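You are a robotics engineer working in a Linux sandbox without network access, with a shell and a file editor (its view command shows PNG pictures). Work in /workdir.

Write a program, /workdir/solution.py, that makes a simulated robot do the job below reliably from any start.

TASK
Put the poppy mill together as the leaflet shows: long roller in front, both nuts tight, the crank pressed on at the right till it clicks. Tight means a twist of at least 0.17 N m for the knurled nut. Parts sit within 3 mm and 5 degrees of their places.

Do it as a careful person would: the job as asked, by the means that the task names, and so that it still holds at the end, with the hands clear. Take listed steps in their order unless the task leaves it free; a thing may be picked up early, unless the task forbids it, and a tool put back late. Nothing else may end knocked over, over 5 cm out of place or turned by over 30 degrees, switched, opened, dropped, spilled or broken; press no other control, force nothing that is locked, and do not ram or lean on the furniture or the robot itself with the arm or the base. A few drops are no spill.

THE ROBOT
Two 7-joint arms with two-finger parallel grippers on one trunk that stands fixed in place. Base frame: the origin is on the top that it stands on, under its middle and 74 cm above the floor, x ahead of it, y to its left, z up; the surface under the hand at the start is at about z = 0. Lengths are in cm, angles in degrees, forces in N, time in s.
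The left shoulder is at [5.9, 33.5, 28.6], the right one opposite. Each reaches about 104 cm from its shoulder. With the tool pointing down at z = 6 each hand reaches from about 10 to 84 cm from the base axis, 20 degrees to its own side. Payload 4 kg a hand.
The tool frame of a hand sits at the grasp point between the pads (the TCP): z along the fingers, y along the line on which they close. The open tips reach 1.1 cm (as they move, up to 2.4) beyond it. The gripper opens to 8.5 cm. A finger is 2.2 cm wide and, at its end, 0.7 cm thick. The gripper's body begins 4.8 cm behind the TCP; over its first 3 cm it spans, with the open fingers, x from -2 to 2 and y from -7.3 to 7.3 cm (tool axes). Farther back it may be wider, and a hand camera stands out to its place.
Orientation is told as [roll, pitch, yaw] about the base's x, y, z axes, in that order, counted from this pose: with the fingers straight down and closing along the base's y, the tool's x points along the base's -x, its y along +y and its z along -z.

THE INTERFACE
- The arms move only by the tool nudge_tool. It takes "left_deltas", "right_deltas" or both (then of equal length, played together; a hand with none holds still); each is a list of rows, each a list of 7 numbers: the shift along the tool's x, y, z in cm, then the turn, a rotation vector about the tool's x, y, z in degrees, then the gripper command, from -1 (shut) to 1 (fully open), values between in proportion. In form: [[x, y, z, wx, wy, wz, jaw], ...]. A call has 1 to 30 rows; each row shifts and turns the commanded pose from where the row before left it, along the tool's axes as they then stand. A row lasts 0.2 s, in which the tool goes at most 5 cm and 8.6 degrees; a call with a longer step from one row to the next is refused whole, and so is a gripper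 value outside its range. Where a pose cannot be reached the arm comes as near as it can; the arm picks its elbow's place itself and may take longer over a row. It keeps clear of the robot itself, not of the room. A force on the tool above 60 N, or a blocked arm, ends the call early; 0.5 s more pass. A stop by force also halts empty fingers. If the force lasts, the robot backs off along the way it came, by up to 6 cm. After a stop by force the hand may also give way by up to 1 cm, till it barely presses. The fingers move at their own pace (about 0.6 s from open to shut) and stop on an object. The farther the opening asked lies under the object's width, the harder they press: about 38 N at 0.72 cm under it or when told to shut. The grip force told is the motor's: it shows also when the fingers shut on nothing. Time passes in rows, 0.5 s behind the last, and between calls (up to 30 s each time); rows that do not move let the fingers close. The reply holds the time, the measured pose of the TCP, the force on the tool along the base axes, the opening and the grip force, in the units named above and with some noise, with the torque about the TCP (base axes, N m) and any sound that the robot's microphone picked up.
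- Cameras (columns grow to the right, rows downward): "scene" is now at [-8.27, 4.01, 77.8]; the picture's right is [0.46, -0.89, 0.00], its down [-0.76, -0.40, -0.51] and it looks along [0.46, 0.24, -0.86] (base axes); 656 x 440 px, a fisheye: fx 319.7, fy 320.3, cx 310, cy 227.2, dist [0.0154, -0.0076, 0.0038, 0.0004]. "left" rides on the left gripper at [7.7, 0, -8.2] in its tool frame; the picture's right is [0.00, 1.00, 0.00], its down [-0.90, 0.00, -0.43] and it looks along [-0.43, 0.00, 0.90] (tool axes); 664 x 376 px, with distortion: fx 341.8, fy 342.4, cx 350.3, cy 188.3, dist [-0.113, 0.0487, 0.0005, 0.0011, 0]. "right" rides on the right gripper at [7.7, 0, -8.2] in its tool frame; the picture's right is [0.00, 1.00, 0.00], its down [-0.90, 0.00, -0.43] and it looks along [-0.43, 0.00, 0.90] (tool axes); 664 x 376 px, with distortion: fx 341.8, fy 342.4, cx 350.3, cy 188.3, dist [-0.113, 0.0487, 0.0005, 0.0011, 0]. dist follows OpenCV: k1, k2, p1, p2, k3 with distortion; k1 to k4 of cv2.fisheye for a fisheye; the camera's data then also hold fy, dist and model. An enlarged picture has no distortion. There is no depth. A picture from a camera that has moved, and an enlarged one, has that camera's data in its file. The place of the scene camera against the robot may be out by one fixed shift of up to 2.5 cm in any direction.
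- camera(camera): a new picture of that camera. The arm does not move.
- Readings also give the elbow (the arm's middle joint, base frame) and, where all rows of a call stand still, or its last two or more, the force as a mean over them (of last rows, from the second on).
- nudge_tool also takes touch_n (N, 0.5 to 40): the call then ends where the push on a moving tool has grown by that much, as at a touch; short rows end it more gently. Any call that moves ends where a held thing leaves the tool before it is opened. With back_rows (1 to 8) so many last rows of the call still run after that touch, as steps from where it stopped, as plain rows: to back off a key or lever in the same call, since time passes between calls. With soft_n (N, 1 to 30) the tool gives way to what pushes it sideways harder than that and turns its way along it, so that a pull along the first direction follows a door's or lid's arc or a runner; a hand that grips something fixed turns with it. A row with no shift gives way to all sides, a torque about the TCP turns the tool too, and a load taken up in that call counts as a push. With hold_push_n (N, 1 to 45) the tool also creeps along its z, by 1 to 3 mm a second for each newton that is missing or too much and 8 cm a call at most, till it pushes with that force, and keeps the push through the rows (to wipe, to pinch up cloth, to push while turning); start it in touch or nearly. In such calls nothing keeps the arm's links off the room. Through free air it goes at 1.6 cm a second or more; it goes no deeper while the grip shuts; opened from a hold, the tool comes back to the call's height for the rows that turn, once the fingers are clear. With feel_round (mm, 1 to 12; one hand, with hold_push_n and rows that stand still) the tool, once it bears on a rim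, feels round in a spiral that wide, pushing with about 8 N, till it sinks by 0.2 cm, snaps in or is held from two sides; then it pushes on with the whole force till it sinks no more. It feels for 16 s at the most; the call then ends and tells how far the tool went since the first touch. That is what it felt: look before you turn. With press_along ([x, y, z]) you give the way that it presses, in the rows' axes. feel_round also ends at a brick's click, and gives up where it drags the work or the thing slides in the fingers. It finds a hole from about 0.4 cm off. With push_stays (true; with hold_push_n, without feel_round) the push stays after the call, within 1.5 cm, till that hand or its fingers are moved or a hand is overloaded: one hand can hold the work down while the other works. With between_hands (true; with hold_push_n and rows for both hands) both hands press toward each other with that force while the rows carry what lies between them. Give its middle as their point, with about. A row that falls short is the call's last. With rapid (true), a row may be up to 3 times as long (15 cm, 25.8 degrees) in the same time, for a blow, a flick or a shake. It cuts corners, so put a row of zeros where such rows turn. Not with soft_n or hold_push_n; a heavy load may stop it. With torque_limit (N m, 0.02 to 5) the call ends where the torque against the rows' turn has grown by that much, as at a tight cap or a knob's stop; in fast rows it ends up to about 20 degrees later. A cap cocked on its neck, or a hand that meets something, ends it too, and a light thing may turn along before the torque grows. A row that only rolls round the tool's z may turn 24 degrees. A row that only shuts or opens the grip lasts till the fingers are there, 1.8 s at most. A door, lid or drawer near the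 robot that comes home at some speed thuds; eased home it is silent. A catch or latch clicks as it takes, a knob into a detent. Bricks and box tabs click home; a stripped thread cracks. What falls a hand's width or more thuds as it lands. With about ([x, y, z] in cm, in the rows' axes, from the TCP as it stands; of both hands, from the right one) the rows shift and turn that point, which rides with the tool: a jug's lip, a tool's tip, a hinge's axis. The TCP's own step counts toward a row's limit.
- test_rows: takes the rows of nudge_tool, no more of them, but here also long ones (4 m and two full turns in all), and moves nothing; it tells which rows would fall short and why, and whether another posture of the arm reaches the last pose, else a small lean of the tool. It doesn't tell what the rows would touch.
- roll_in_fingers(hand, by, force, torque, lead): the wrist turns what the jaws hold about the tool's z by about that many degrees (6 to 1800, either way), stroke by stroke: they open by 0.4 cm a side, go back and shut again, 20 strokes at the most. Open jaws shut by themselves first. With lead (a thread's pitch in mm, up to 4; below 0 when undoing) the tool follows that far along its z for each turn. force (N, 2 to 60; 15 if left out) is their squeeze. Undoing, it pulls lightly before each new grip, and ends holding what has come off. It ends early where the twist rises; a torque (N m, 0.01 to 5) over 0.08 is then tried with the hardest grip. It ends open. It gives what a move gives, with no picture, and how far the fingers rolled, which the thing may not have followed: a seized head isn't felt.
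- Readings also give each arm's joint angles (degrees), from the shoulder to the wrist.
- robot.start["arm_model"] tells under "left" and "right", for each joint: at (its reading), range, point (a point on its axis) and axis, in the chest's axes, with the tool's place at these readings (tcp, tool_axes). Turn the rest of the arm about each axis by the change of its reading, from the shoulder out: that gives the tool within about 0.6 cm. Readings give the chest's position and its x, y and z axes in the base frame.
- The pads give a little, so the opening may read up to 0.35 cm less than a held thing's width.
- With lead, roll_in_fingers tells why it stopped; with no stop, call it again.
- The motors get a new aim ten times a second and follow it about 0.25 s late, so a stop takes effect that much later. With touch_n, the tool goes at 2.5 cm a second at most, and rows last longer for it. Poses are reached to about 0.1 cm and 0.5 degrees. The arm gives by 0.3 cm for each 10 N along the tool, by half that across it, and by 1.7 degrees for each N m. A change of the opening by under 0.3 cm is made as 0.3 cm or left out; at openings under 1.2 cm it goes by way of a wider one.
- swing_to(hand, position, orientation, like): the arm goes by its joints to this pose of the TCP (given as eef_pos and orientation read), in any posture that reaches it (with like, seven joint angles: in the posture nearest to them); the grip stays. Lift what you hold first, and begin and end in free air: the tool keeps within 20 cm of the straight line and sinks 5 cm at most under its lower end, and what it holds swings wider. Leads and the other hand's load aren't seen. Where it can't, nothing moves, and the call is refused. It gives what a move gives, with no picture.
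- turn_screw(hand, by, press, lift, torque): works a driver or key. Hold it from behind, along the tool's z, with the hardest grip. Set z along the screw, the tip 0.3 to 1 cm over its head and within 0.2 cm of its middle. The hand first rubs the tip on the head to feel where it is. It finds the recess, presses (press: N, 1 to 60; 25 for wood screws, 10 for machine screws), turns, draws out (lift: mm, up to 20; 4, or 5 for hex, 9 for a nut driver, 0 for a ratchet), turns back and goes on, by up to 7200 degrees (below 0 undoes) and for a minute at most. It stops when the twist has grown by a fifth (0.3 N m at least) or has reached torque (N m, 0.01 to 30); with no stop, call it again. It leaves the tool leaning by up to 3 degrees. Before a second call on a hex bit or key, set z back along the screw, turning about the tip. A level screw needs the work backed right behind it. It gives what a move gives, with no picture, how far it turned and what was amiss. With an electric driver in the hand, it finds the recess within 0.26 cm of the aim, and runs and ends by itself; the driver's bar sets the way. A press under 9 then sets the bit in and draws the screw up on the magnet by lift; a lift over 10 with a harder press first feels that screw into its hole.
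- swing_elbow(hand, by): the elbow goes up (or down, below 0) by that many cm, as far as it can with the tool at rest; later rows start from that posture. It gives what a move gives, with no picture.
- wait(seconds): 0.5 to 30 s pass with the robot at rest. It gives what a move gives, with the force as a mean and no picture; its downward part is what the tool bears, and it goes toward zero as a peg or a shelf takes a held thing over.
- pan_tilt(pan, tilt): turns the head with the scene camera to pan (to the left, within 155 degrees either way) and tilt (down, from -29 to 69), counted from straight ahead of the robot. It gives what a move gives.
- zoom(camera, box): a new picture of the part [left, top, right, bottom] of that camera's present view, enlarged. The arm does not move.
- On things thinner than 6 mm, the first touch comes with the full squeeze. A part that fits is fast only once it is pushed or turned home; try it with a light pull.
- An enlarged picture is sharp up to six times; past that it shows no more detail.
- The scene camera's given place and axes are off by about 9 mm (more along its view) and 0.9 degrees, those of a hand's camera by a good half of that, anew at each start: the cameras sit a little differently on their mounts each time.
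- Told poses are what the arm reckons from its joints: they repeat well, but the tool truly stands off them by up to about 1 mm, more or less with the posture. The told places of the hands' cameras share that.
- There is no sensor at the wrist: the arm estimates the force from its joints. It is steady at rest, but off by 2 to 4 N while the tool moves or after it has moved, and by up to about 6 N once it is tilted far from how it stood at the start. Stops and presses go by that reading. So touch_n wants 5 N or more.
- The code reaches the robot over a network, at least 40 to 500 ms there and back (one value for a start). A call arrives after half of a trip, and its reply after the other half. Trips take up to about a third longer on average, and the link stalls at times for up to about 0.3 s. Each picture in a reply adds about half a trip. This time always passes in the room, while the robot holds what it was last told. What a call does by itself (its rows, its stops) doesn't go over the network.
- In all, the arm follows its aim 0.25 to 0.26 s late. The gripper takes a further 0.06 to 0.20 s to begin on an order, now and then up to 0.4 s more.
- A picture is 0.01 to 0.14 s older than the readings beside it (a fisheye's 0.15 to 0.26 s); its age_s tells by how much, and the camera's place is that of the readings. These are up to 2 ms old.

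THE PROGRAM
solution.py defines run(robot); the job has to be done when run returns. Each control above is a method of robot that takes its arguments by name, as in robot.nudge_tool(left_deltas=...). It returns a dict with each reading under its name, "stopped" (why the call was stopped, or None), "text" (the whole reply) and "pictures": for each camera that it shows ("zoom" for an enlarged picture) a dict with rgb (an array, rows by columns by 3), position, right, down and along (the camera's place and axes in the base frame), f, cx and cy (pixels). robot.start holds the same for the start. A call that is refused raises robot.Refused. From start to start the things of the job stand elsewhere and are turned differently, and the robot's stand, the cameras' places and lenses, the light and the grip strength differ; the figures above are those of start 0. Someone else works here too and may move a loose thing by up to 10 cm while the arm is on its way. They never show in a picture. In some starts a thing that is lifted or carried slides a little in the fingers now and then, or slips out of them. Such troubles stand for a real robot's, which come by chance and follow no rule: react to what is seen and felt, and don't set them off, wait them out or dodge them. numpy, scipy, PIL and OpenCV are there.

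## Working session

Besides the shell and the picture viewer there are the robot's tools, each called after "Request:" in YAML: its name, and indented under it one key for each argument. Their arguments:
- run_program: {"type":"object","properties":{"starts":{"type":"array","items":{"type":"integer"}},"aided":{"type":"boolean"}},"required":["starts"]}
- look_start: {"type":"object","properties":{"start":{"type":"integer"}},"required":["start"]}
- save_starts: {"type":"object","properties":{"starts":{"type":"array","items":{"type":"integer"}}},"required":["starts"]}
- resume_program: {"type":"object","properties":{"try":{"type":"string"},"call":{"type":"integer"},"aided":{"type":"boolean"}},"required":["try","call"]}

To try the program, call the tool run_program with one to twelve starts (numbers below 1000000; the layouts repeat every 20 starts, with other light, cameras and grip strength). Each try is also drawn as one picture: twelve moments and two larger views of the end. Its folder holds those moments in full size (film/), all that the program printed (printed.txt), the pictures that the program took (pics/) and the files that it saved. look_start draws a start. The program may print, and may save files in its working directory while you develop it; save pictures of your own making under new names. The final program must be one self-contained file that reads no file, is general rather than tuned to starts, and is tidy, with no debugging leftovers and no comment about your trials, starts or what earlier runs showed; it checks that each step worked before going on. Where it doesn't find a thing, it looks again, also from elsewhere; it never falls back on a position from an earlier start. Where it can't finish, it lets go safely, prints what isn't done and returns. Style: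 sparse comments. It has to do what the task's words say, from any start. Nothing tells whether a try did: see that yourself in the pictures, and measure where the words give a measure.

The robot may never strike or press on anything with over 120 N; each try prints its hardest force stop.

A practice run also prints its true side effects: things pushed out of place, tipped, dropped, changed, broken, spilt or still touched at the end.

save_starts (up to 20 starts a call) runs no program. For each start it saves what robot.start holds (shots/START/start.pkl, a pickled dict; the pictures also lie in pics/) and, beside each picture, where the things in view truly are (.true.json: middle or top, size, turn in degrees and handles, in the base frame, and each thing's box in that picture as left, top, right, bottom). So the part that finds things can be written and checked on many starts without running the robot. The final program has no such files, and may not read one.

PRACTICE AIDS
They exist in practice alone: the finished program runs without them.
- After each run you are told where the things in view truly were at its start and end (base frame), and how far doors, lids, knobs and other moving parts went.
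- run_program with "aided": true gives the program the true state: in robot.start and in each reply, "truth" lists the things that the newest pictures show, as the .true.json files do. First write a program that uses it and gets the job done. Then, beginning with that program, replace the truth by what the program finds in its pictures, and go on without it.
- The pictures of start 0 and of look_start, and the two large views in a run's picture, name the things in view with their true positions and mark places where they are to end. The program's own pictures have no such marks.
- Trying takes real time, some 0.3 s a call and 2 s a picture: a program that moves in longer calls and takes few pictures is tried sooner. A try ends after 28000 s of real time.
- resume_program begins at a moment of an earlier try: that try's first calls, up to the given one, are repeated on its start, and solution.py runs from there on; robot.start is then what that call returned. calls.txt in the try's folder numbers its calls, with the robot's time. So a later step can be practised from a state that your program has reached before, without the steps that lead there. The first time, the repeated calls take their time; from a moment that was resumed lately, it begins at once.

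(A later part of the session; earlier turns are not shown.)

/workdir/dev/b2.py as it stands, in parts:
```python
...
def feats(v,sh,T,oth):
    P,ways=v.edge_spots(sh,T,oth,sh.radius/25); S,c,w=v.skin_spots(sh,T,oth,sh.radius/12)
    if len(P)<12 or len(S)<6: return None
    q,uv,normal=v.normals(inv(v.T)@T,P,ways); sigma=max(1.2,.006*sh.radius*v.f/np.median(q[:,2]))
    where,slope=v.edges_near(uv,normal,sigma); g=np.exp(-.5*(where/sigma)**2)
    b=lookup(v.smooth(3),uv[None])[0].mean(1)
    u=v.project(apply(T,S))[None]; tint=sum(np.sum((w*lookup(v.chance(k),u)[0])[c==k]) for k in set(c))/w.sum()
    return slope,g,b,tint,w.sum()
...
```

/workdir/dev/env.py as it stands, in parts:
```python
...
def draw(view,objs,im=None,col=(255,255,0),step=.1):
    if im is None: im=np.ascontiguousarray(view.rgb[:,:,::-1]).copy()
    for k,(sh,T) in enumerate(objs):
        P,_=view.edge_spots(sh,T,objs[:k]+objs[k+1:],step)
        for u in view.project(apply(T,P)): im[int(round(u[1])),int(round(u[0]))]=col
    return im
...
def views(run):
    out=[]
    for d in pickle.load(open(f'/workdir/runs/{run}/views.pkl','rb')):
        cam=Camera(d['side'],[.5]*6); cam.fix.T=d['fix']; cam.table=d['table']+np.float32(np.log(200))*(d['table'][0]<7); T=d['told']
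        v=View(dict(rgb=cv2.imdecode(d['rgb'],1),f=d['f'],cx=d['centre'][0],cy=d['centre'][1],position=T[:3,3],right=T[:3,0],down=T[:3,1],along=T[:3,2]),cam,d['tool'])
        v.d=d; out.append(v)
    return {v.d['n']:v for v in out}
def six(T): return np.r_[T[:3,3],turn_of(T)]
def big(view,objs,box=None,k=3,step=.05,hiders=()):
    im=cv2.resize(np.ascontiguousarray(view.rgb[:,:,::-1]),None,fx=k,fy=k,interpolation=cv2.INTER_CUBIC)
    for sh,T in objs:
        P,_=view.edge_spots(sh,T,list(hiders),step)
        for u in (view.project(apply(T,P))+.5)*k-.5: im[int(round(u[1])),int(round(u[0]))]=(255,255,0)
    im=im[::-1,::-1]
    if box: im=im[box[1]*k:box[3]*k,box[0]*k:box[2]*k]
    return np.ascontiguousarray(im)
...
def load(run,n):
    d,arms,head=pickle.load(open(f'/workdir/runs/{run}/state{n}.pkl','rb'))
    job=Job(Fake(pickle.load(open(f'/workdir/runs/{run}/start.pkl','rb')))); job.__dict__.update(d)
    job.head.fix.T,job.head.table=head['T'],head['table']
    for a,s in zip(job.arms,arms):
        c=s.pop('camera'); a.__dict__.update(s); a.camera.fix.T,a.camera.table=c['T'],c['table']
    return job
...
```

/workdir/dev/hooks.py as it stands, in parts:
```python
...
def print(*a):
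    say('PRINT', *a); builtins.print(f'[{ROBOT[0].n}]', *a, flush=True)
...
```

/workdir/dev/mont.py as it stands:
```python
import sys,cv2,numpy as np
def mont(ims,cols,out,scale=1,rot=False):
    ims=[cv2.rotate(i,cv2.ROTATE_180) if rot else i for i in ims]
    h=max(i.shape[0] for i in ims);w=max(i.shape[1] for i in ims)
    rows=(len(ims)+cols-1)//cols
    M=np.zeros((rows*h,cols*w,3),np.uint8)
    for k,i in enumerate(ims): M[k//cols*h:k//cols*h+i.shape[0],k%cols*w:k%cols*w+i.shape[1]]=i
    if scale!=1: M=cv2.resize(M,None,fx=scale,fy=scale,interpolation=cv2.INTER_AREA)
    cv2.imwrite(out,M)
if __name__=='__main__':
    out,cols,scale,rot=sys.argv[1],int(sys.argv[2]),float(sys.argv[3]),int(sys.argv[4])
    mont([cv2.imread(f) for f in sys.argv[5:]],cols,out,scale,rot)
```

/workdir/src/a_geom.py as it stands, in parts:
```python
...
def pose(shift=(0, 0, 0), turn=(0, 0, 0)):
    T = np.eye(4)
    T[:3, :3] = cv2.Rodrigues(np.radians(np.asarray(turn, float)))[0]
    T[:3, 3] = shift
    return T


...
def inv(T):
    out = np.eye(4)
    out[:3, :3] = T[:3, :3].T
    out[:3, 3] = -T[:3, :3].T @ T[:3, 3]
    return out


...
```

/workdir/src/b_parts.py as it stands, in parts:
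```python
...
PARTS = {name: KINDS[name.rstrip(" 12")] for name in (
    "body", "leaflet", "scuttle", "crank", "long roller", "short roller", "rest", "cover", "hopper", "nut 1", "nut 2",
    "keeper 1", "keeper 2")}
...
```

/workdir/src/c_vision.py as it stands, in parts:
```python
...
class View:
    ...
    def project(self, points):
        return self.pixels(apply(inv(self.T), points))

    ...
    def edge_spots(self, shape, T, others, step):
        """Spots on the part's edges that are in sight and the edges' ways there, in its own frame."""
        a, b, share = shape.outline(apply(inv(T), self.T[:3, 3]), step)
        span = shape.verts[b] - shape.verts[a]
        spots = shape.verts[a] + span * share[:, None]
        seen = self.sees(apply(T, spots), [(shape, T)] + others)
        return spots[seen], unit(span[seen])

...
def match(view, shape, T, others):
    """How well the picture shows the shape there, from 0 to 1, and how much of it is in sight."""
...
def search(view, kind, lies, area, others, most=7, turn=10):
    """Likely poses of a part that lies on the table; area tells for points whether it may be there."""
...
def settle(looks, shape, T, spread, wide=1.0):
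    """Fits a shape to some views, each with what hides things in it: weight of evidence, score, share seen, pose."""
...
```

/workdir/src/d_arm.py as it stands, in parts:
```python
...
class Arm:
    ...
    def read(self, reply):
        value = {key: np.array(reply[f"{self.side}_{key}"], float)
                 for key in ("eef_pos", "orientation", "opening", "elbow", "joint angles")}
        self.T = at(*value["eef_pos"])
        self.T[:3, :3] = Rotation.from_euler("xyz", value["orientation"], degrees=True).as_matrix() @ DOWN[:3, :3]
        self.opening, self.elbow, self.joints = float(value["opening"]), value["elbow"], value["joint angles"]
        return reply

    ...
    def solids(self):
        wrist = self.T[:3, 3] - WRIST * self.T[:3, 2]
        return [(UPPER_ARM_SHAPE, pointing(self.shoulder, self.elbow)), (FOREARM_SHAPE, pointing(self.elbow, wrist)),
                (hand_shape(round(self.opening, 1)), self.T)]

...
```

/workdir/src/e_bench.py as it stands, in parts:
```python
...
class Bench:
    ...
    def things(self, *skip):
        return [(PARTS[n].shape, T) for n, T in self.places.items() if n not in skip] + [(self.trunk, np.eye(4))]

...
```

```bash
cd /workdir; cat runs/024_start6/say.txt | cut -c1-170; cat runs/025_start17/say.txt | cut -c1-170; python3 -c "
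import json,glob
for f in glob.glob('shots/17/pics/*.true.json'):
    for t in json.load(open(f))['things']: print(f[-20:],t['name'],t['centre'])"
```

```text
[5 13s]   straighten right [140.  -21.2 106.6  64.4  21.2 108.1  92.1] [ 14.1  12.    9.9  63.   -2.2 105.5 112.3]
[13 15s]   find scene body 0.84 [ 40.05 -11.43   1.29   0.    -0.    -1.19]
[13 15s]   find scene leaflet 0.73 [ 68.39 -40.86   1.56   0.     0.    -1.14]
[13 15s]   find scene scuttle 0.87 [  21.91  -11.51    1.3     0.      0.   -152.47]
[13 15s]   find scene crank 0.81 [ 45.37 -48.1    1.93  37.05 103.44 105.27]
[13 15s]   find scene long roller 0.69 [ 31.67 -34.09   2.88  -0.    -0.    21.73]
[13 15s]   find scene short roller 0.7 [ 24.84 -36.84   2.82  -0.    -0.    21.13]
[13 15s]   find scene rest 0.77 [ 27.71 -34.94   1.19  -0.    -0.    22.26]
[13 15s]   find scene cover 0.91 [ 47.01 -28.61   0.91  -0.     0.   156.78]
[13 15s]   find scene hopper 0.83 [54.87 11.4   1.07 -0.   -0.   73.2 ]
[13 15s]   find scene nut 0.82 [40.65 19.15  0.54  0.   -0.   -0.37]
[13 15s]   find scene nut 0.82 [43.99 10.59  0.57 -0.   -0.   -1.13]
[13 15s]   find scene keeper 0.9 [22.71  2.08  1.32 -0.   -0.   15.08]
[13 15s]   find scene keeper 0.45 [13.75 36.55  0.08  0.    0.   57.74]
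[15 45s]   travel right True [ 32.87 -59.89  41.05] err [-0.02  0.08 -0.03 -0.1   0.2  -0.45] elbow off 2 [-21, 9, 31] 0.0s
[17 48s]   travel left True [ 36.17 -11.44  26.62] err [-0.01 -0.15 -0.01  0.   -0.   -0.  ] elbow off 5 [45, 35, -21] 0.0s
[18 48s]   find left body 0.81 [ 40.2  -10.16  -0.73   0.11  -0.08  -0.12]
[20 53s]   travel left True [ 38.11 -14.79  26.62] err [-0.02 -0.03 -0.   -0.5  -0.    0.2 ] elbow off 2 [52, 40, -8] 0.0s
[23 58s]   travel left True [ 43.41 -13.36  26.62] err [0.02 0.09 0.02 0.   0.3  0.  ] elbow off 2 [56, 42, 13] 0.0s
[26 62s]   travel left True [42.79 -8.68 26.62] err [ 0.07  0.06 -0.05 -0.   -0.2  -0.1 ] elbow off 6 [62, 37, 28] 0.0s
[27 62s]   match <genexpr> body [0.79 1.  ]
[27 62s]   match <genexpr> body [0.81 1.  ]
[27 62s]   match <genexpr> body [0.79 1.  ]
[27 62s]   match <genexpr> body [0.81 1.  ]
[29 68s]   travel left True [41.71 45.98 41.05] err [-0.17  0.05 -0.08 -0.1   0.1  -0.05] elbow off 5 [23, 12, 55] 0.1s
[30 73s]   straighten left [ 23.1  11.5  55.3  78.8  -9.4  94.4 -82.5] [-21.6   9.1  -2.   77.4   0.4  93.4 -93.7]
[32 78s]   travel right True [36.01 -9.04 25.25] err [-0.12  0.05  0.2   0.1   0.1   0.1 ] elbow off 2 [30, 14, -10] 0.1s
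[33 78s]   find right body 0.83 [39.4  -9.28  0.1   0.21 -0.37  0.01]
[35 82s]   travel right True [38.72 -6.3  25.25] err [-0.01  0.08 -0.05  0.1  -0.2   0.1 ] elbow off 1 [38, 19, -1] 0.0s
[38 87s]   travel right True [43.46 -8.99 25.25] err [-0.03 -0.01  0.05  0.2  -0.   -0.  ] elbow off 3 [45, 22, 18] 0.0s
[41 92s]   travel right True [ 40.77 -13.73  25.25] err [ 0.06 -0.03  0.14  0.2   0.    0.1 ] elbow off 6 [59, 17, 39] 0.0s
[42 92s]   match <genexpr> body [0.83 1.  ]
[42 92s]   match <genexpr> body [0.8 1. ]
[42 92s]   match <genexpr> body [0.69 1.  ]
[42 92s]   match <genexpr> body [0.83 1.  ]
[44 98s]   travel right True [ 32.87 -59.89  41.05] err [ 0.04 -0.07  0.06 -0.1  -0.4  -0.01] elbow off 8 [6, 15, 69] 0.1s
[45 102s]   straighten right [  5.6  14.7  69.4  79.1 -14.3  95.5 -87.5] [ -44.7    9.1    1.2   77.7   -0.6   93.2 -103.3]
[47 106s]   travel left True [22.35 41.52 16.4 ] err [-0.02  0.06 -0.01  0.1   0.1  -0.  ] elbow off 2 [-37, 13, -9] 0.0s
[50 109s]   travel left True [13.74 50.92 12.11] err [ 0.04  0.03  0.03 -0.29  0.   -0.23] elbow off 3 [-70, 34, 12] 0.0s
[51 109s]   looks 2 at [13.75 36.55  1.68]
[51 109s]   cand keeper 2 False [85.91  0.71  0.36] [ 1.84 33.8  -0.02 -0.   -0.   65.01] 1.5s
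[51 109s]   cand keeper 2 False [-47.47   0.25   0.92] [ 11.36  36.55  -0.01   0.     0.   160.98] 1.5s
[51 109s]   cand keeper 2 False [-61.54   0.21   0.83] [12.53 33.61  0.01  0.    0.   32.69] 1.5s
[53 114s]   travel left True [ 5.55 47.69 12.01] err [ 0.04 -0.05 -0.03  0.22 -0.    0.38] elbow off 3 [-74, 31, 12] 0.0s
[56 117s]   travel left True [-5.36 46.25 12.01] err [-0.06  0.    0.1  -0.43  0.3  -0.15] elbow off 8 [-106, 35, 27] 0.0s
[57 117s]   looks 2 at [ 1.84 33.8   1.58]
[57 117s]   cand keeper 2 False [64.46  0.49  0.66] [ 2.17 34.12  0.   -0.   -0.   72.28] 1.2s
[57 117s]   cand keeper 2 False [5.23 0.35 0.62] [ 9.17 36.15  0.02  0.    0.   94.28] 1.2s
[57 117s]   cand keeper 2 False [-134.14    0.12    1.  ] [ 11.65  37.62  -0.01  -0.    -0.   168.  ] 1.2s
[59 125s]   travel left True [41.71 45.98 41.05] err [-0.    0.12  0.12  0.2  -0.2   0.1 ] elbow off 2 [-35, 10, -19] 0.1s
[61 128s]   travel right True [ 30.45 -43.22  17.45] err [-0.11 -0.03 -0.02  0.07 -0.3   0.19] elbow off 3 [-48, 17, -13] 0.0s
[64 132s]   travel right True [ 37.43 -36.2   17.45] err [-0.09 -0.04 -0.04 -0.1  -0.1  -0.28] elbow off 7 [-27, 28, -27] 0.0s
[65 132s]   looks 2 at [ 27.86 -33.66   2.78]
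[65 132s]   match <genexpr> stub [0.54 1.  ]
[65 132s]   match <genexpr> stub [0.69 1.  ]
[65 132s]   match <genexpr> stub [0.22 0.9 ]
[65 132s]   match <genexpr> stub [0.16 0.94]
[65 132s]   match <genexpr> stub [0.25 1.  ]
[65 132s]   match <genexpr> stub [0.17 1.  ]
[65 132s]   match <genexpr> stub [0.16 0.9 ]
[65 132s]   match <genexpr> stub [0.21 0.96]
[67 137s]   travel right True [ 32.87 -59.89  41.05] err [ 0.02  0.07  0.15 -0.    0.1   0.04] elbow off 1 [-53, 9, -10] 0.0s
[67 137s] PRINT END
[67 137s] MEM 325 CPU 32
[3 6s]   straighten left [-16.8  18.2 -54.4  61.7  15.5 106.8  95.9] [ 20.1  12.    3.5  62.7  -0.8 105.5 110.9]
[13 10s]   find scene body 0.81 [40.69 -9.23 -0.47 -0.    0.    0.81]
[13 10s]   find scene leaflet 0.72 [ 64.04 -37.7    0.38  -0.     0.     7.06]
[13 10s]   find scene scuttle 0.85 [  33.9     5.36   -0.26   -0.     -0.   -171.04]
[13 10s]   find scene crank 0.8 [ 22.33 -40.52   0.5   89.    -1.04  -1.06]
[13 10s]   find scene long roller 0.67 [ 41.65 -26.55   2.51  -0.    -0.    22.58]
[13 10s]   find scene short roller 0.64 [ 35.02 -29.33   2.5   -0.    -0.    22.11]
[13 10s]   find scene rest 0.8 [ 38.12 -27.87   0.1   -0.     0.    22.82]
[13 10s]   find scene cover 0.88 [59.23 -1.86 -0.89 -0.    0.   15.92]
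[13 10s]   find scene hopper 0.88 [20.19 -7.7  -0.31 -0.   -0.   -8.37]
[13 10s]   find scene nut 0.75 [34.13 18.09  0.01 -0.   -0.    0.57]
[13 10s]   find scene nut 0.73 [31.   33.8   0.02 -0.   -0.   -1.43]
[13 10s]   find scene keeper 0.84 [42.78 24.06 -0.43 -0.    0.   67.87]
[13 10s]   find scene keeper 0.78 [ 11.44 -33.23   0.13   0.     0.   123.36]
[15 38s]   travel right True [ 32.86 -59.86  41.05] err [ 0.    0.14 -0.24  0.   -0.5   0.06] elbow off 0 [-40, 9, 7] 0.1s
[17 42s]   travel left True [36.71 -9.26 24.89] err [-0.11 -0.07  0.11 -0.   -0.2  -0.1 ] elbow off 4 [46, 32, -13] 0.0s
[18 42s]   find left body 0.85 [ 39.97 -10.27  -0.22  -0.26   0.16  -0.41]
[20 46s]   travel left True [ 38.73 -12.69  24.89] err [-0.01 -0.05 -0.1  -0.2  -0.1  -0.1 ] elbow off 0 [55, 37, 1] 0.0s
[23 50s]   travel left True [ 44.15 -11.18  24.89] err [-0.04 -0.07  0.04 -0.2   0.1   0.  ] elbow off 4 [59, 41, 22] 0.0s
[26 54s]   travel left True [42.65 -5.76 24.89] err [-0.09 -0.07  0.01 -0.2   0.3  -0.2 ] elbow off 10 [71, 37, 45] 0.0s
[27 54s]   match <genexpr> body [0.85 1.  ]
[27 54s]   match <genexpr> body [0.89 1.  ]
[27 54s]   match <genexpr> body [0.85 1.  ]
[27 54s]   match <genexpr> body [0.84 1.  ]
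[29 59s]   travel left True [41.7  46.01 41.05] err [ 0.07 -0.12  0.21  0.1  -0.2  -0.03] elbow off 9 [32, 15, 71] 0.1s
[30 64s]   straighten left [ 32.2  14.7  70.9  79.8 -14.2  95.2 -90.2] [ -24.     9.    -4.6   78.     0.8   93.1 -107.7]
[32 68s]   travel right True [35.99 -8.92 25.15] err [ 0.24  0.01 -0.11 -0.   -0.4  -0.4 ] elbow off 6 [13, 16, -34] 0.0s
[33 68s]   find right body 0.85 [ 39.79 -10.14  -0.22  -0.04   0.03   0.17]
[35 72s]   travel right True [38.8  -6.12 25.15] err [-0.01  0.05 -0.07  0.4   0.2   0.2 ] elbow off 4 [24, 20, -21] 0.0s
[38 76s]   travel right True [43.65 -8.94 25.15] err [-0.06 -0.02 -0.04  0.1   0.1  -0.3 ] elbow off 1 [31, 22, -1] 0.0s
[41 80s]   travel right True [ 40.83 -13.79  25.15] err [-0.05  0.03 -0.08  0.1  -0.1   0.5 ] elbow off 2 [41, 15, 16] 0.0s
[42 80s]   match <genexpr> body [0.85 1.  ]
[42 80s]   match <genexpr> body [0.84 1.  ]
[42 80s]   match <genexpr> body [0.85 1.  ]
[42 80s]   match <genexpr> body [0.87 1.  ]
[44 84s]   travel right True [ 39.36 -32.31  19.86] err [-0.01  0.07 -0.12 -0.   -0.1  -0.1 ] elbow off 2 [18, 11, 20] 0.0s
[47 89s]   travel right True [ 39.38 -24.69  19.86] err [ 0.08 -0.01  0.1  -0.6  -0.1  -0.  ] elbow off 1 [14, 13, 0] 0.0s
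[48 89s]   looks 2 at [ 37.17 -28.49   2.78]
[48 89s]   match <genexpr> stub [0.61 1.  ]
[48 89s]   match <genexpr> stub [0.73 1.  ]
[48 89s]   match <genexpr> stub [0.41 0.95]
[48 89s]   match <genexpr> stub [0.25 1.  ]
[48 89s]   match <genexpr> stub [0.14 1.  ]
[48 89s]   match <genexpr> stub [0.18 1.  ]
[48 89s]   match <genexpr> stub [0.23 0.96]
[48 89s]   match <genexpr> stub [0.16 1.  ]
[50 93s]   travel right True [ 32.86 -59.86  41.05] err [ 0.05  0.09 -0.03  0.3  -0.1  -0.24] elbow off 2 [-23, 10, 27] 0.0s
[50 93s] PRINT END
[50 93s] MEM 321 CPU 27
/000_scene.true.json meal scuttle [34.6, 4.8, 2.5]
/000_scene.true.json long roller [41.0, -28.7, 2.8]
/000_scene.true.json short roller [33.8, -30.0, 2.8]
/000_scene.true.json axle keeper [42.7, 23.3, 1.6]
/000_scene.true.json axle keeper [31.9, 25.3, 1.6]
/000_scene.true.json seed hopper [19.4, -8.2, 4.3]
/000_scene.true.json hopper cover [58.4, -2.9, 1.8]
/000_scene.true.json knurled nut [34.1, 17.5, 0.8]
/000_scene.true.json knurled nut [31.3, 33.4, 0.8]
/000_scene.true.json mill crank [24.1, -43.6, 1.1]
/000_scene.true.json roller rest [37.2, -28.7, 1.6]
/000_scene.true.json leaflet [62.1, -39.2, 13.3]
/000_right.true.json meal scuttle [34.6, 4.8, 2.5]
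/000_right.true.json long roller [41.0, -28.7, 2.8]
/000_right.true.json short roller [33.8, -30.0, 2.8]
/000_right.true.json axle keeper [42.7, 23.3, 1.6]
/000_right.true.json axle keeper [31.9, 25.3, 1.6]
/000_right.true.json seed hopper [19.4, -8.2, 4.3]
/000_right.true.json hopper cover [58.4, -2.9, 1.8]
/000_right.true.json knurled nut [34.1, 17.5, 0.8]
/000_right.true.json knurled nut [31.3, 33.4, 0.8]
/000_right.true.json mill crank [24.1, -43.6, 1.1]
/000_right.true.json roller rest [37.2, -28.7, 1.6]
/000_right.true.json leaflet [62.1, -39.2, 13.3]
s/000_left.true.json meal scuttle [34.6, 4.8, 2.5]
s/000_left.true.json long roller [41.0, -28.7, 2.8]
s/000_left.true.json short roller [33.8, -30.0, 2.8]
s/000_left.true.json axle keeper [42.7, 23.3, 1.6]
s/000_left.true.json axle keeper [31.9, 25.3, 1.6]
s/000_left.true.json seed hopper [19.4, -8.2, 4.3]
s/000_left.true.json hopper cover [58.4, -2.9, 1.8]
s/000_left.true.json knurled nut [34.1, 17.5, 0.8]
s/000_left.true.json knurled nut [31.3, 33.4, 0.8]
s/000_left.true.json mill crank [24.1, -43.6, 1.1]
s/000_left.true.json roller rest [37.2, -28.7, 1.6]
s/000_left.true.json leaflet [62.1, -39.2, 13.3]
```

```bash
cd /workdir; cat > dev/s2.py <<'E'
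exec(open('/workdir/dev/env.py').read())
v=views('025_start17')[13]
job=load('025_start17',50)
v.camera.fix.T=job.head.fix.T
im=draw(v,[(PARTS['keeper 2'].shape,job.places['keeper 2']),(job.trunk,np.eye(4))],step=.2)
cv2.imwrite('/workdir/pics/s2.jpg',im)
E
OMP_NUM_THREADS=1 python3 dev/s2.py
```

```text
(no output)
```

View /workdir/pics/s2.jpg

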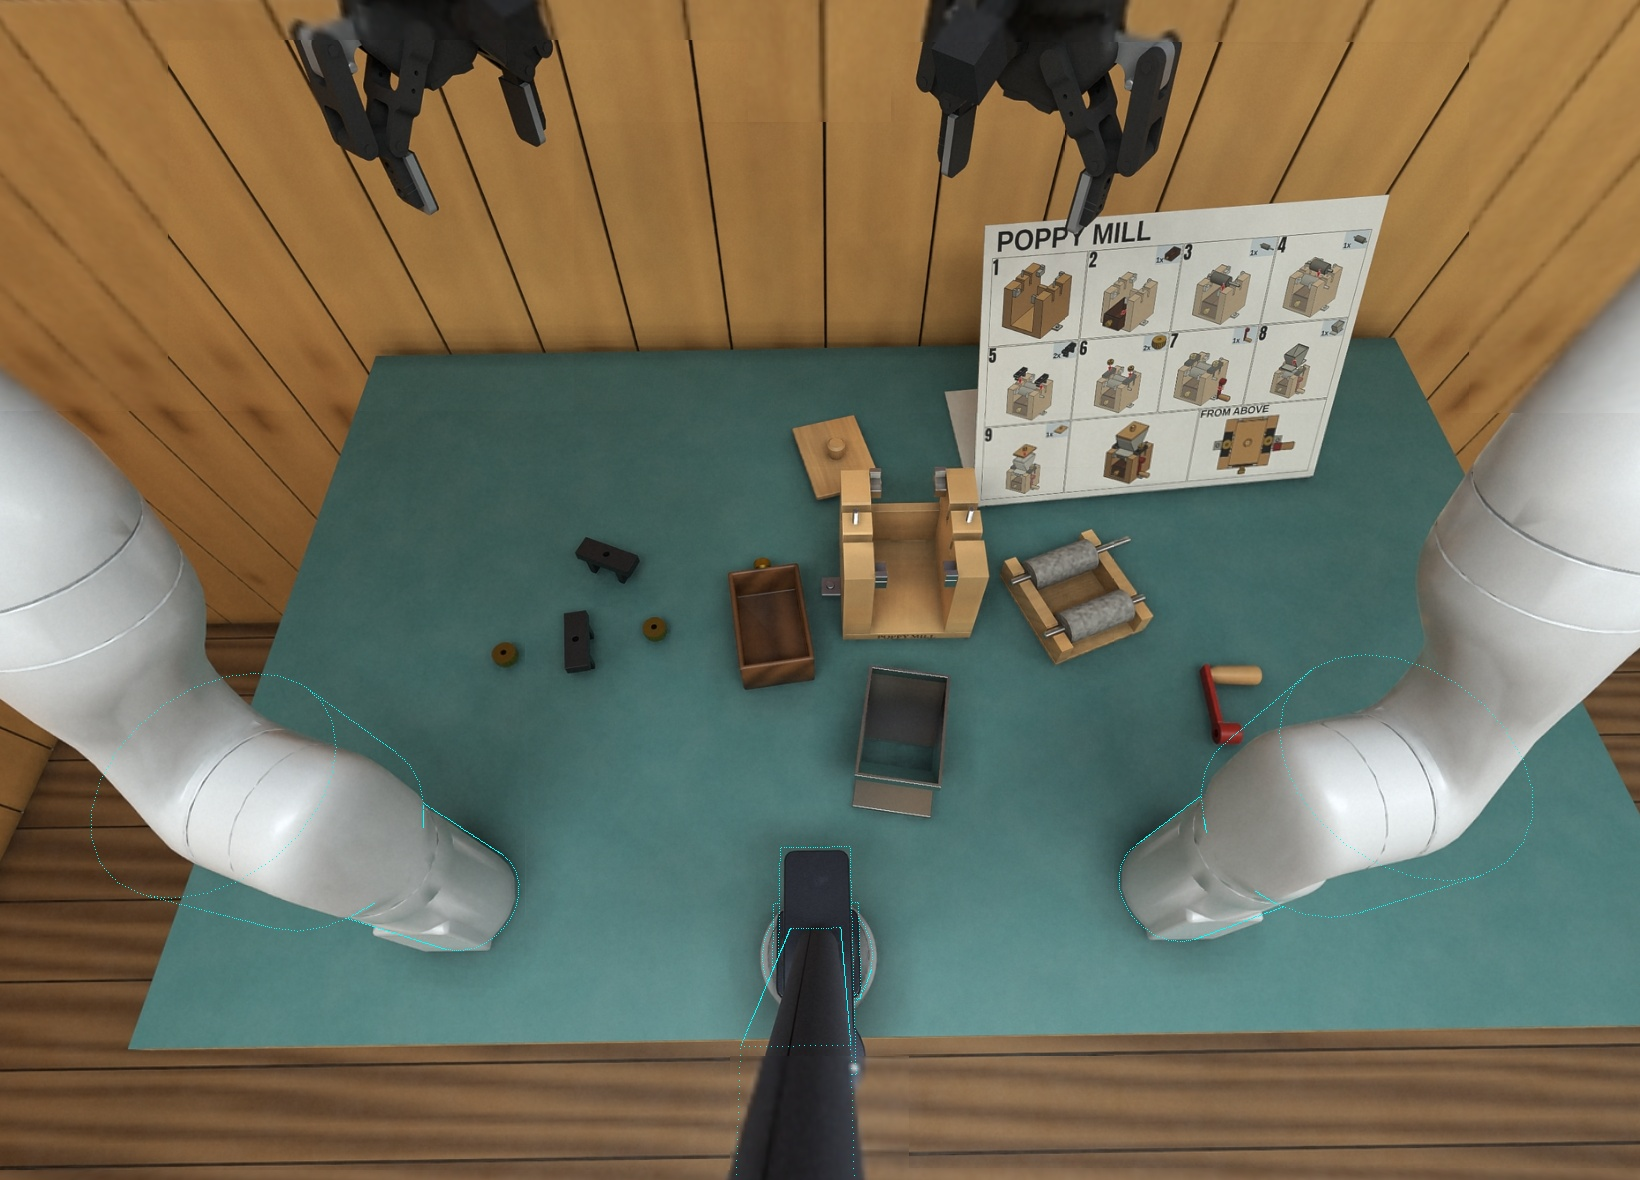

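View /workdir/runs/024_start6/o051_seek0.jpg

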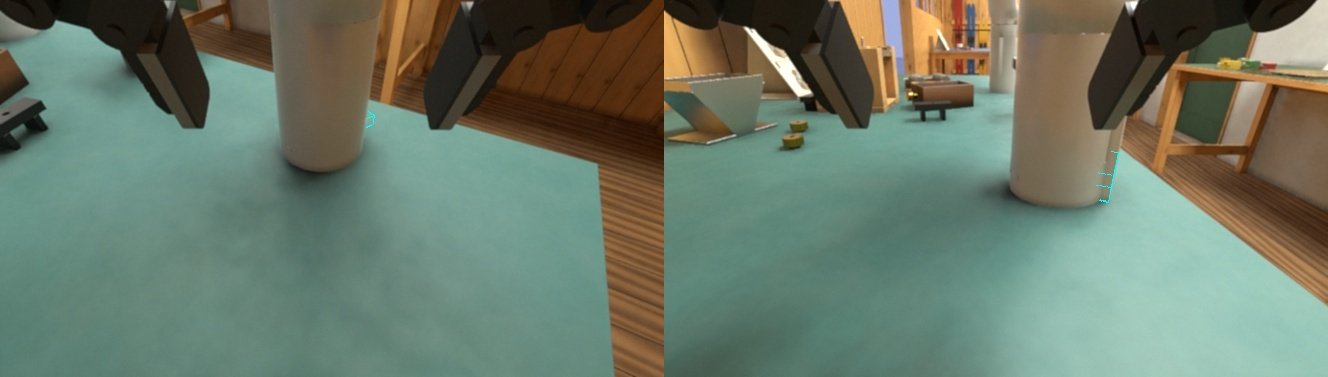

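```bash
cd /workdir; cat > dev/s2.py <<'E'
exec(open('/workdir/dev/env.py').read())
def arms_of(job,v):
    out=[]
    for a,(T,e,o) in zip(job.arms,v.d['arms']):
        a.T,a.elbow,a.opening=T,e,o; out+=a.solids()
    return out
for run,n in (('025_start17',50),('024_start6',67)):
    v=views(run)[13]
    job=load(run,n)
    v.camera.fix.T=job.head.fix.T
    oth=job.things('keeper 2')+arms_of(job,v)
    k=PARTS['keeper 2']
    for T in search(v,k,k.lies[:1],job.on_table,oth):
        r=settle([(v,oth)],k.shape,T,(1,1,1,.01,.01,8)); print(run,np.round(r[:3],2),six(r[3]))
E
OMP_NUM_THREADS=1 python3 dev/s2.py; cat dev/t1.py
```

```text
025_start17 [128.63   0.78   1.  ] [31.8  25.35  0.29  0.    0.    9.13]
025_start17 [3.13 0.35 0.51] [35.96 -0.02 -0.23 -0.   -0.   10.74]
025_start17 [128.51   0.77   1.  ] [  31.8    25.36    0.28   -0.      0.   -171.03]
025_start17 [-22.54   0.15   0.43] [30.21  9.29 -0.06  0.   -0.    7.93]
025_start17 [-24.41   0.24   0.93] [ 74.07 -18.47   0.08   0.     0.    81.91]
025_start17 [-15.51   0.26   0.7 ] [ 71.88 -20.54  -0.37  -0.     0.   177.19]
025_start17 [-11.9    0.21   0.62] [ -2.82  -4.61  -0.22  -0.     0.   150.84]
024_start6 [-19.81   0.27   1.  ] [73.77 46.76  0.03 -0.   -0.   90.52]
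024_start6 [-33.63   0.22   1.  ] [73.76 43.22  0.3   0.   -0.   82.99]
024_start6 [-42.04   0.19   0.92] [ 71.76 -68.26  -0.1    0.     0.   151.18]
024_start6 [-15.     0.28   1.  ] [73.47 53.87  0.25 -0.   -0.   89.92]
024_start6 [-90.41   0.     0.87] [ 46.69 -23.74  -0.16   0.     0.   158.02]
024_start6 [-22.99   0.26   1.  ] [73.79 38.56  0.03  0.    0.   89.33]
024_start6 [-37.12   0.22   1.  ] [74.21 50.71  0.15  0.    0.   78.54]
exec(open('/workdir/dev/env.py').read())
from scipy.spatial import Delaunay
def scene(s):
    L=pickle.load(open((glob.glob(f'/workdir/runs/009_start{s}/log.pkl')+glob.glob(f'/workdir/runs/010_start{s}/log.pkl'))[0],'rb'))
    cam=Camera('scene',[1.5]*3+[.7]*3)
    return View(mosaic(L[1],L[2:8]),cam),L
if __name__=='__main__':
  for s in map(int,sys.argv[1:]):
    v,L=scene(s)
    grid=np.stack(np.meshgrid(np.arange(-10,100,1.),np.arange(-75,75,1.),[0.]),-1).reshape(-1,3)
    uv=v.project(grid); t=cv2.erode(v.chance('table'),np.ones((7,7)))
    ok=v.holds(uv)&(lookup(t,uv[None])[0]>150)
    hull=Delaunay(cv2.convexHull(grid[ok,:2].astype(np.float32))[:,0])
    area=lambda P: hull.find_simplex(P[:,:2])>=0
    known=[];txt=f'{s}: '
    for n in PARTS:
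        k=PARTS[n]; t0=time.time()
        lies=k.lies[:k.usual] if 'roller' not in n else [at(z=2.78)]
        sc,T=find(v,k,lies,area,known,(1,1,1,.01,.01,8))
        txt+=f'{n[:4]} {sc:.2f} '
        if T is not None and sc>.2: known.append((k.shape,T))
    print(txt,flush=True)
    cv2.imwrite(f'/tmp/s{s}.png',draw(v,known,step=.25))
```

```bash
cd /workdir; cat > dev/s3.py <<'E'
exec(open('/workdir/dev/env.py').read())
exec(open('/workdir/dev/s2.py').read().split('for run,n')[0])
v=views('025_start17')[13]; job=load('025_start17',50)
k=PARTS['keeper 2']; T=pose([11.44,-33.23,.13],[0,0,123.36])
oth=[(PARTS[n].shape,P) for n,P in v.d['places'].items()]+[(job.trunk,np.eye(4))]+arms_of(job,v)
print(match(v,k.shape,T,oth), len(v.edge_spots(k.shape,T,[],k.shape.radius/25)[0]))
im=big(v,[(k.shape,T)],None,3,.1,oth)[::-1,::-1]
u=(v.project(T[None,:3,3])[0]*3).astype(int)
cv2.imwrite('/workdir/pics/s2.jpg',im[u[1]-250:u[1]+250,u[0]-300:u[0]+300])
E
OMP_NUM_THREADS=1 python3 dev/s3.py
```

```text
Match(score=0.7838641581314739, share=0.6925795053003534, spots=196) 283
```

View /workdir/pics/s2.jpg

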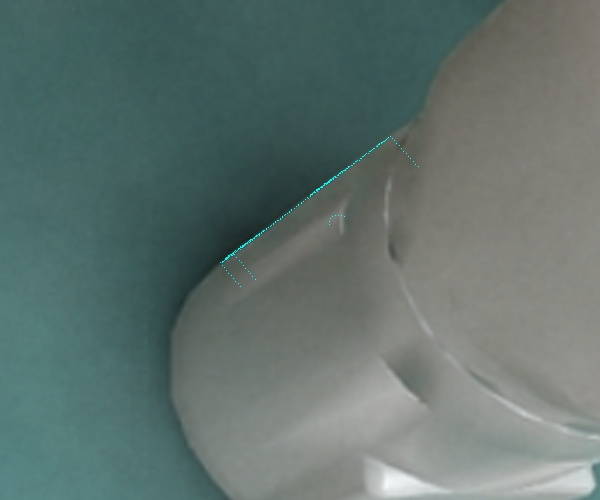

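```bash
cd /workdir; cat dev/b1.py dev/b2.py dev/b3.py | head -90; ls runs/018_start0/state* runs/017_start0/state* runs/020_start[1-5]/state* | tr '\n' ' '
```

```text
exec(open('/workdir/dev/env.py').read())
# benchmark: true pose and rival poses of known parts in hand views
rng=np.random.default_rng(0); out=[]; t0=time.time()
for run in sys.argv[1:]:
    V=views(run); count=collections.Counter()
    ns=[n for n in V if n>=15 and V[n].tool is not None]; rng.shuffle(ns)
    for n in ns:
        v=V[n]; P=v.d['places']; hand=[(hand_shape(round(v.d['opening'],1),6),v.tool)]
        if v.d['held'] or n<44: continue
        for name,T in P.items():
            kn=name.rstrip(' 12'); kind=PARTS[name]; sh=kind.shape
            if name in FIXTURES or 'roller' in name or count[kn]>=3: continue
            if apply(T,sh.verts)[:,2].min()>.5 or not v.holds(v.project(apply(T,sh.verts))).all(): continue
            if not np.allclose(T[2,:3],kind.lies[0][2,:3],atol=.1) and kn!='crank': continue
            if run=='020_start1' and name=='nut 2' and n>200: continue
            oth=[(PARTS[m].shape,Q) for m,Q in P.items() if m!=name]+hand
            ev,sc,share,G=settle([(v,oth)],sh,T,ON_TABLE,.5)
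            if share<.7 or sc<.5 or apart(G,T)[0]>.5: continue
            count[kn]+=1; mid=apply(G,sh.middle); riv=[]
            for lie in kind.lies:
                for S in search(v,kind,[lie],lambda p:np.linalg.norm(p[:,:2]-mid[:2],axis=1)<7,oth,3):
                    Q=settle([(v,oth)],sh,S,ON_TABLE)[3]
                    if all(apart(Q,G@A)[0]>.5 or apart(Q,G@A)[1]>12 for A in kind.alike): riv.append(Q)
            # somewhere else in the picture
            far=[settle([(v,oth)],sh,S,ON_TABLE)[3] for S in search(v,kind,kind.lies[:2],lambda p:(np.linalg.norm(p[:,:2]-mid[:2],axis=1)>2*sh.radius)&(np.linalg.norm(p[:,:2]-mid[:2],axis=1)<35),oth+[(sh,G)],3)]
            out.append((run,n,name,G,riv,far))
        v.maps={}
    print(run,dict(count),round(time.time()-t0),flush=True)
pickle.dump(out,open(f'/tmp/bench_{sys.argv[1]}.pkl','wb'))
exec(open('/workdir/dev/env.py').read())
B=sum((pickle.load(open(f,'rb')) for f in sorted(glob.glob('/tmp/bench_*.pkl'))),[])
VV={r:views(r) for r in {b[0] for b in B}}
def others(v,name): return [(PARTS[m].shape,Q) for m,Q in v.d['places'].items() if m!=name]+[(hand_shape(round(v.d['opening'],1),6),v.tool)]
for run,ns,name,p in (('020_start4',(88,91,94),'scuttle',(15.29,22.93,3.77,71.94,-64.97,-64.97)),('020_start4',(132,135),'scuttle',(13.44,22.37,3.78,65.19,-75.3,-75.3)),
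    ('020_start2',(162,165,171),'keeper 2',(55.68,9.57,3.24,-159.15,-84.09,0)),('020_start2',(194,197,200,213),'keeper 2',(66.33,12.5,1.19,89.72,-8.28,-8.28)),
    ('020_start1',(219,222,259),'nut 2',(31.01,16.47,1.57,179.99,-1.71,0)),('020_start1',(282,285,292),'nut 2',(27.04,7.4,1.54,179.99,1.78,0))):
    for n in ns:
        if n not in VV[run]: continue
        v=VV[run][n]; kind=PARTS[name]; sh=kind.shape; oth=others(v,name)
        ev,sc,share,G=settle([(v,oth)],sh,pose(p[:3],p[3:]),ON_TABLE,.5); mid=apply(G,sh.middle); riv=[]
        if sc<.4: continue
        for lie in kind.lies:
            for S in search(v,kind,[lie],lambda p:np.linalg.norm(p[:,:2]-mid[:2],axis=1)<7,oth,3):
                Q=settle([(v,oth)],sh,S,ON_TABLE)[3]
                if all(apart(Q,G@A)[0]>.5 or apart(Q,G@A)[1]>12 for A in kind.alike): riv.append(Q)
        B.append((run,n,name,G,riv,[]))
def feats(v,sh,T,oth):
    P,ways=v.edge_spots(sh,T,oth,sh.radius/25); S,c,w=v.skin_spots(sh,T,oth,sh.radius/12)
    if len(P)<12 or len(S)<6: return None
    q,uv,normal=v.normals(inv(v.T)@T,P,ways); sigma=max(1.2,.006*sh.radius*v.f/np.median(q[:,2]))
    where,slope=v.edges_near(uv,normal,sigma); g=np.exp(-.5*(where/sigma)**2)
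    b=lookup(v.smooth(3),uv[None])[0].mean(1)
    u=v.project(apply(T,S))[None]; tint=sum(np.sum((w*lookup(v.chance(k),u)[0])[c==k]) for k in set(c))/w.sum()
    return slope,g,b,tint,w.sum()
F=[]
for run,n,name,G,riv,far in B:
    v=VV[run][n]; sh=PARTS[name].shape; oth=others(v,name)
    gx=cv2.Sobel(v.smooth(.75),cv2.CV_32F,1,0,scale=1/8); noise=np.median(np.linalg.norm(gx[::3,::3],axis=2))
    F.append((run,n,name,noise,feats(v,sh,G,oth),[f for f in (feats(v,sh,Q,oth) for Q in riv) if f],[f for f in (feats(v,sh,Q,oth) for Q in far) if f])); v.maps={}
pickle.dump(F,open('/tmp/feats.pkl','wb')); print(len(F),np.percentile([f[3] for f in F],[0,25,50,75,100]))
import pickle,numpy as np,itertools,collections
np.set_printoptions(precision=2,suppress=True,linewidth=200)
F=pickle.load(open('/tmp/feats.pkl','rb'))
def sc(f,noise,t0,k):
    slope,g,b,tint,_=f; t2=t0**2+(k*noise/b[:,None])**2
    e=np.max(slope**2/(slope**2+t2)*g,1).mean(); return e*tint,len(b)
for t0,k in ((.015,0),(.015,1),(.015,2),(.01,2),(.01,3),(.015,3),(.025,0),(.025,2),(.01,4.5)):
    S=[(f[2].rstrip(' 12'),sc(f[4],f[3],t0,k),[sc(r,f[3],t0,k) for r in f[5]],[sc(r,f[3],t0,k)[0] for r in f[6]]) for f in F]
    true=np.array([s[1][0] for s in S]); far=np.array([max(s[3]) for s in S if s[3]])
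    txt=''
    for c in (0.2,.3,.4,.5,None):
        ev=(lambda s,n:(s-c)*n) if c else (lambda s,n:s)
        bad=collections.Counter(s[0] for s in S if s[2] and max(ev(*r) for r in s[2])>ev(*s[1])); txt+=f' c={c}:{sum(bad.values())}'
        if c==.3: b3=dict(bad)
    print(t0,k,'true',np.percentile(true,[0,5,50]),'far',np.percentile(far,[50,95,100]),txt,b3,dict(bad))
runs/017_start0/state141.pkl runs/018_start0/state141.pkl runs/018_start0/state176.pkl runs/018_start0/state210.pkl runs/018_start0/state234.pkl runs/018_start0/state262.pkl runs/018_start0/state308.pkl runs/020_start1/state120.pkl runs/020_start1/state141.pkl runs/020_start1/state160.pkl runs/020_start1/state174.pkl runs/020_start1/state207.pkl runs/020_start1/state252.pkl runs/020_start1/state265.pkl runs/020_start1/state268.pkl runs/020_start1/state305.pkl runs/020_start1/state321.pkl runs/020_start1/state337.pkl runs/020_start1/state353.pkl runs/020_start1/state369.pkl runs/020_start1/state385.pkl runs/020_start1/state401.pkl runs/020_start1/state417.pkl runs/020_start1/state433.pkl runs/020_start1/state449.pkl runs/020_start1/state465.pkl runs/020_start1/state481.pkl runs/020_start1/state497.pkl runs/020_start1/state54.pkl runs/020_start1/state78.pkl runs/020_start1/state99.pkl runs/020_start2/state114.pkl runs/020_start2/state136.pkl runs/020_start2/state150.pkl runs/020_start2/state180.pkl runs/020_start2/state213.pkl runs/020_start2/state229.pkl runs/020_start2/state245.pkl runs/020_start2/state261.pkl runs/020_start2/state277.pkl runs/020_start2/state293.pkl runs/020_start2/state309.pkl runs/020_start2/state325.pkl runs/020_start2/state341.pkl runs/020_start2/state357.pkl runs/020_start2/state373.pkl runs/020_start2/state389.pkl runs/020_start2/state405.pkl runs/020_start2/state47.pkl runs/020_start2/state71.pkl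 runs/020_start2/state92.pkl runs/020_start3/state111.pkl runs/020_start3/state139.pkl runs/020_start3/state160.pkl runs/020_start3/state193.pkl runs/020_start3/state227.pkl runs/020_start3/state251.pkl runs/020_start3/state47.pkl runs/020_start3/state69.pkl runs/020_start3/state90.pkl runs/020_start4/state100.pkl runs/020_start4/state103.pkl runs/020_start4/state112.pkl runs/020_start4/state119.pkl runs/020_start4/state135.pkl runs/020_start4/state46.pkl runs/020_start4/state50.pkl runs/020_start4/state76.pkl runs/020_start5/state129.pkl runs/020_start5/state151.pkl runs/020_start5/state173.pkl runs/020_start5/state193.pkl runs/020_start5/state213.pkl runs/020_start5/state232.pkl runs/020_start5/state263.pkl runs/020_start5/state296.pkl runs/020_start5/state318.pkl runs/020_start5/state339.pkl runs/020_start5/state363.pkl runs/020_start5/state49.pkl runs/020_start5/state61.pkl runs/020_start5/state64.pkl 
```

```bash
cd /workdir; ls /tmp/bench_* ; export OMP_NUM_THREADS=1 OPENBLAS_NUM_THREADS=1; sed -i 's/return slope,g,b,tint,w.sum()/return slope,g,b,tint\/255,normal/' dev/b2.py; python3 dev/b2.py; cat > dev/b3.py <<'E'
import pickle,numpy as np,itertools,collections
np.set_printoptions(precision=2,suppress=True,linewidth=200)
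F=pickle.load(open('/tmp/feats.pkl','rb'))
def sc(f,noise,reg):
    slope,g,b,tint,n=f; t2=.015**2+(2*noise/b[:,None])**2
    e=np.max(slope**2/(slope**2+t2)*g,1)
    w=np.sum(n@np.linalg.inv(n.T@n/len(n)+reg*np.eye(2))*n,1)
    return e@w/w.sum()*tint,len(b)
for reg in (100,.2,.05,.01):
    S=[(f[2].rstrip(' 12'),sc(f[4],f[3],reg),[sc(r,f[3],reg) for r in f[5]],[sc(r,f[3],reg)[0] for r in f[6]]) for f in F]
    true=np.array([s[1][0] for s in S]); far=np.array([max(s[3]) for s in S if s[3]])
    ev=lambda s,n:(s-.33)*n
    bad=collections.Counter(s[0] for s in S if s[2] and max(ev(*r) for r in s[2])>ev(*s[1]))
    print(reg,'true',np.percentile(true,[0,5,50]),'far',np.percentile(far,[50,90,95,100]),dict(bad))
E
python3 dev/b3.py
```

```text
/tmp/bench_020_start1.pkl
/tmp/bench_020_start4.pkl
105 [ 75.34 103.79 158.2  189.77 285.24]
100 true [0.47 0.51 0.77] far [0.46 0.71 0.74 0.89] {'nut': 1, 'scuttle': 1}
0.2 true [0.47 0.52 0.77] far [0.45 0.65 0.73 0.89] {'nut': 1, 'scuttle': 1}
0.05 true [0.47 0.52 0.77] far [0.44 0.62 0.73 0.89] {'nut': 1}
0.01 true [0.47 0.52 0.77] far [0.43 0.62 0.73 0.89] {'nut': 1}
```

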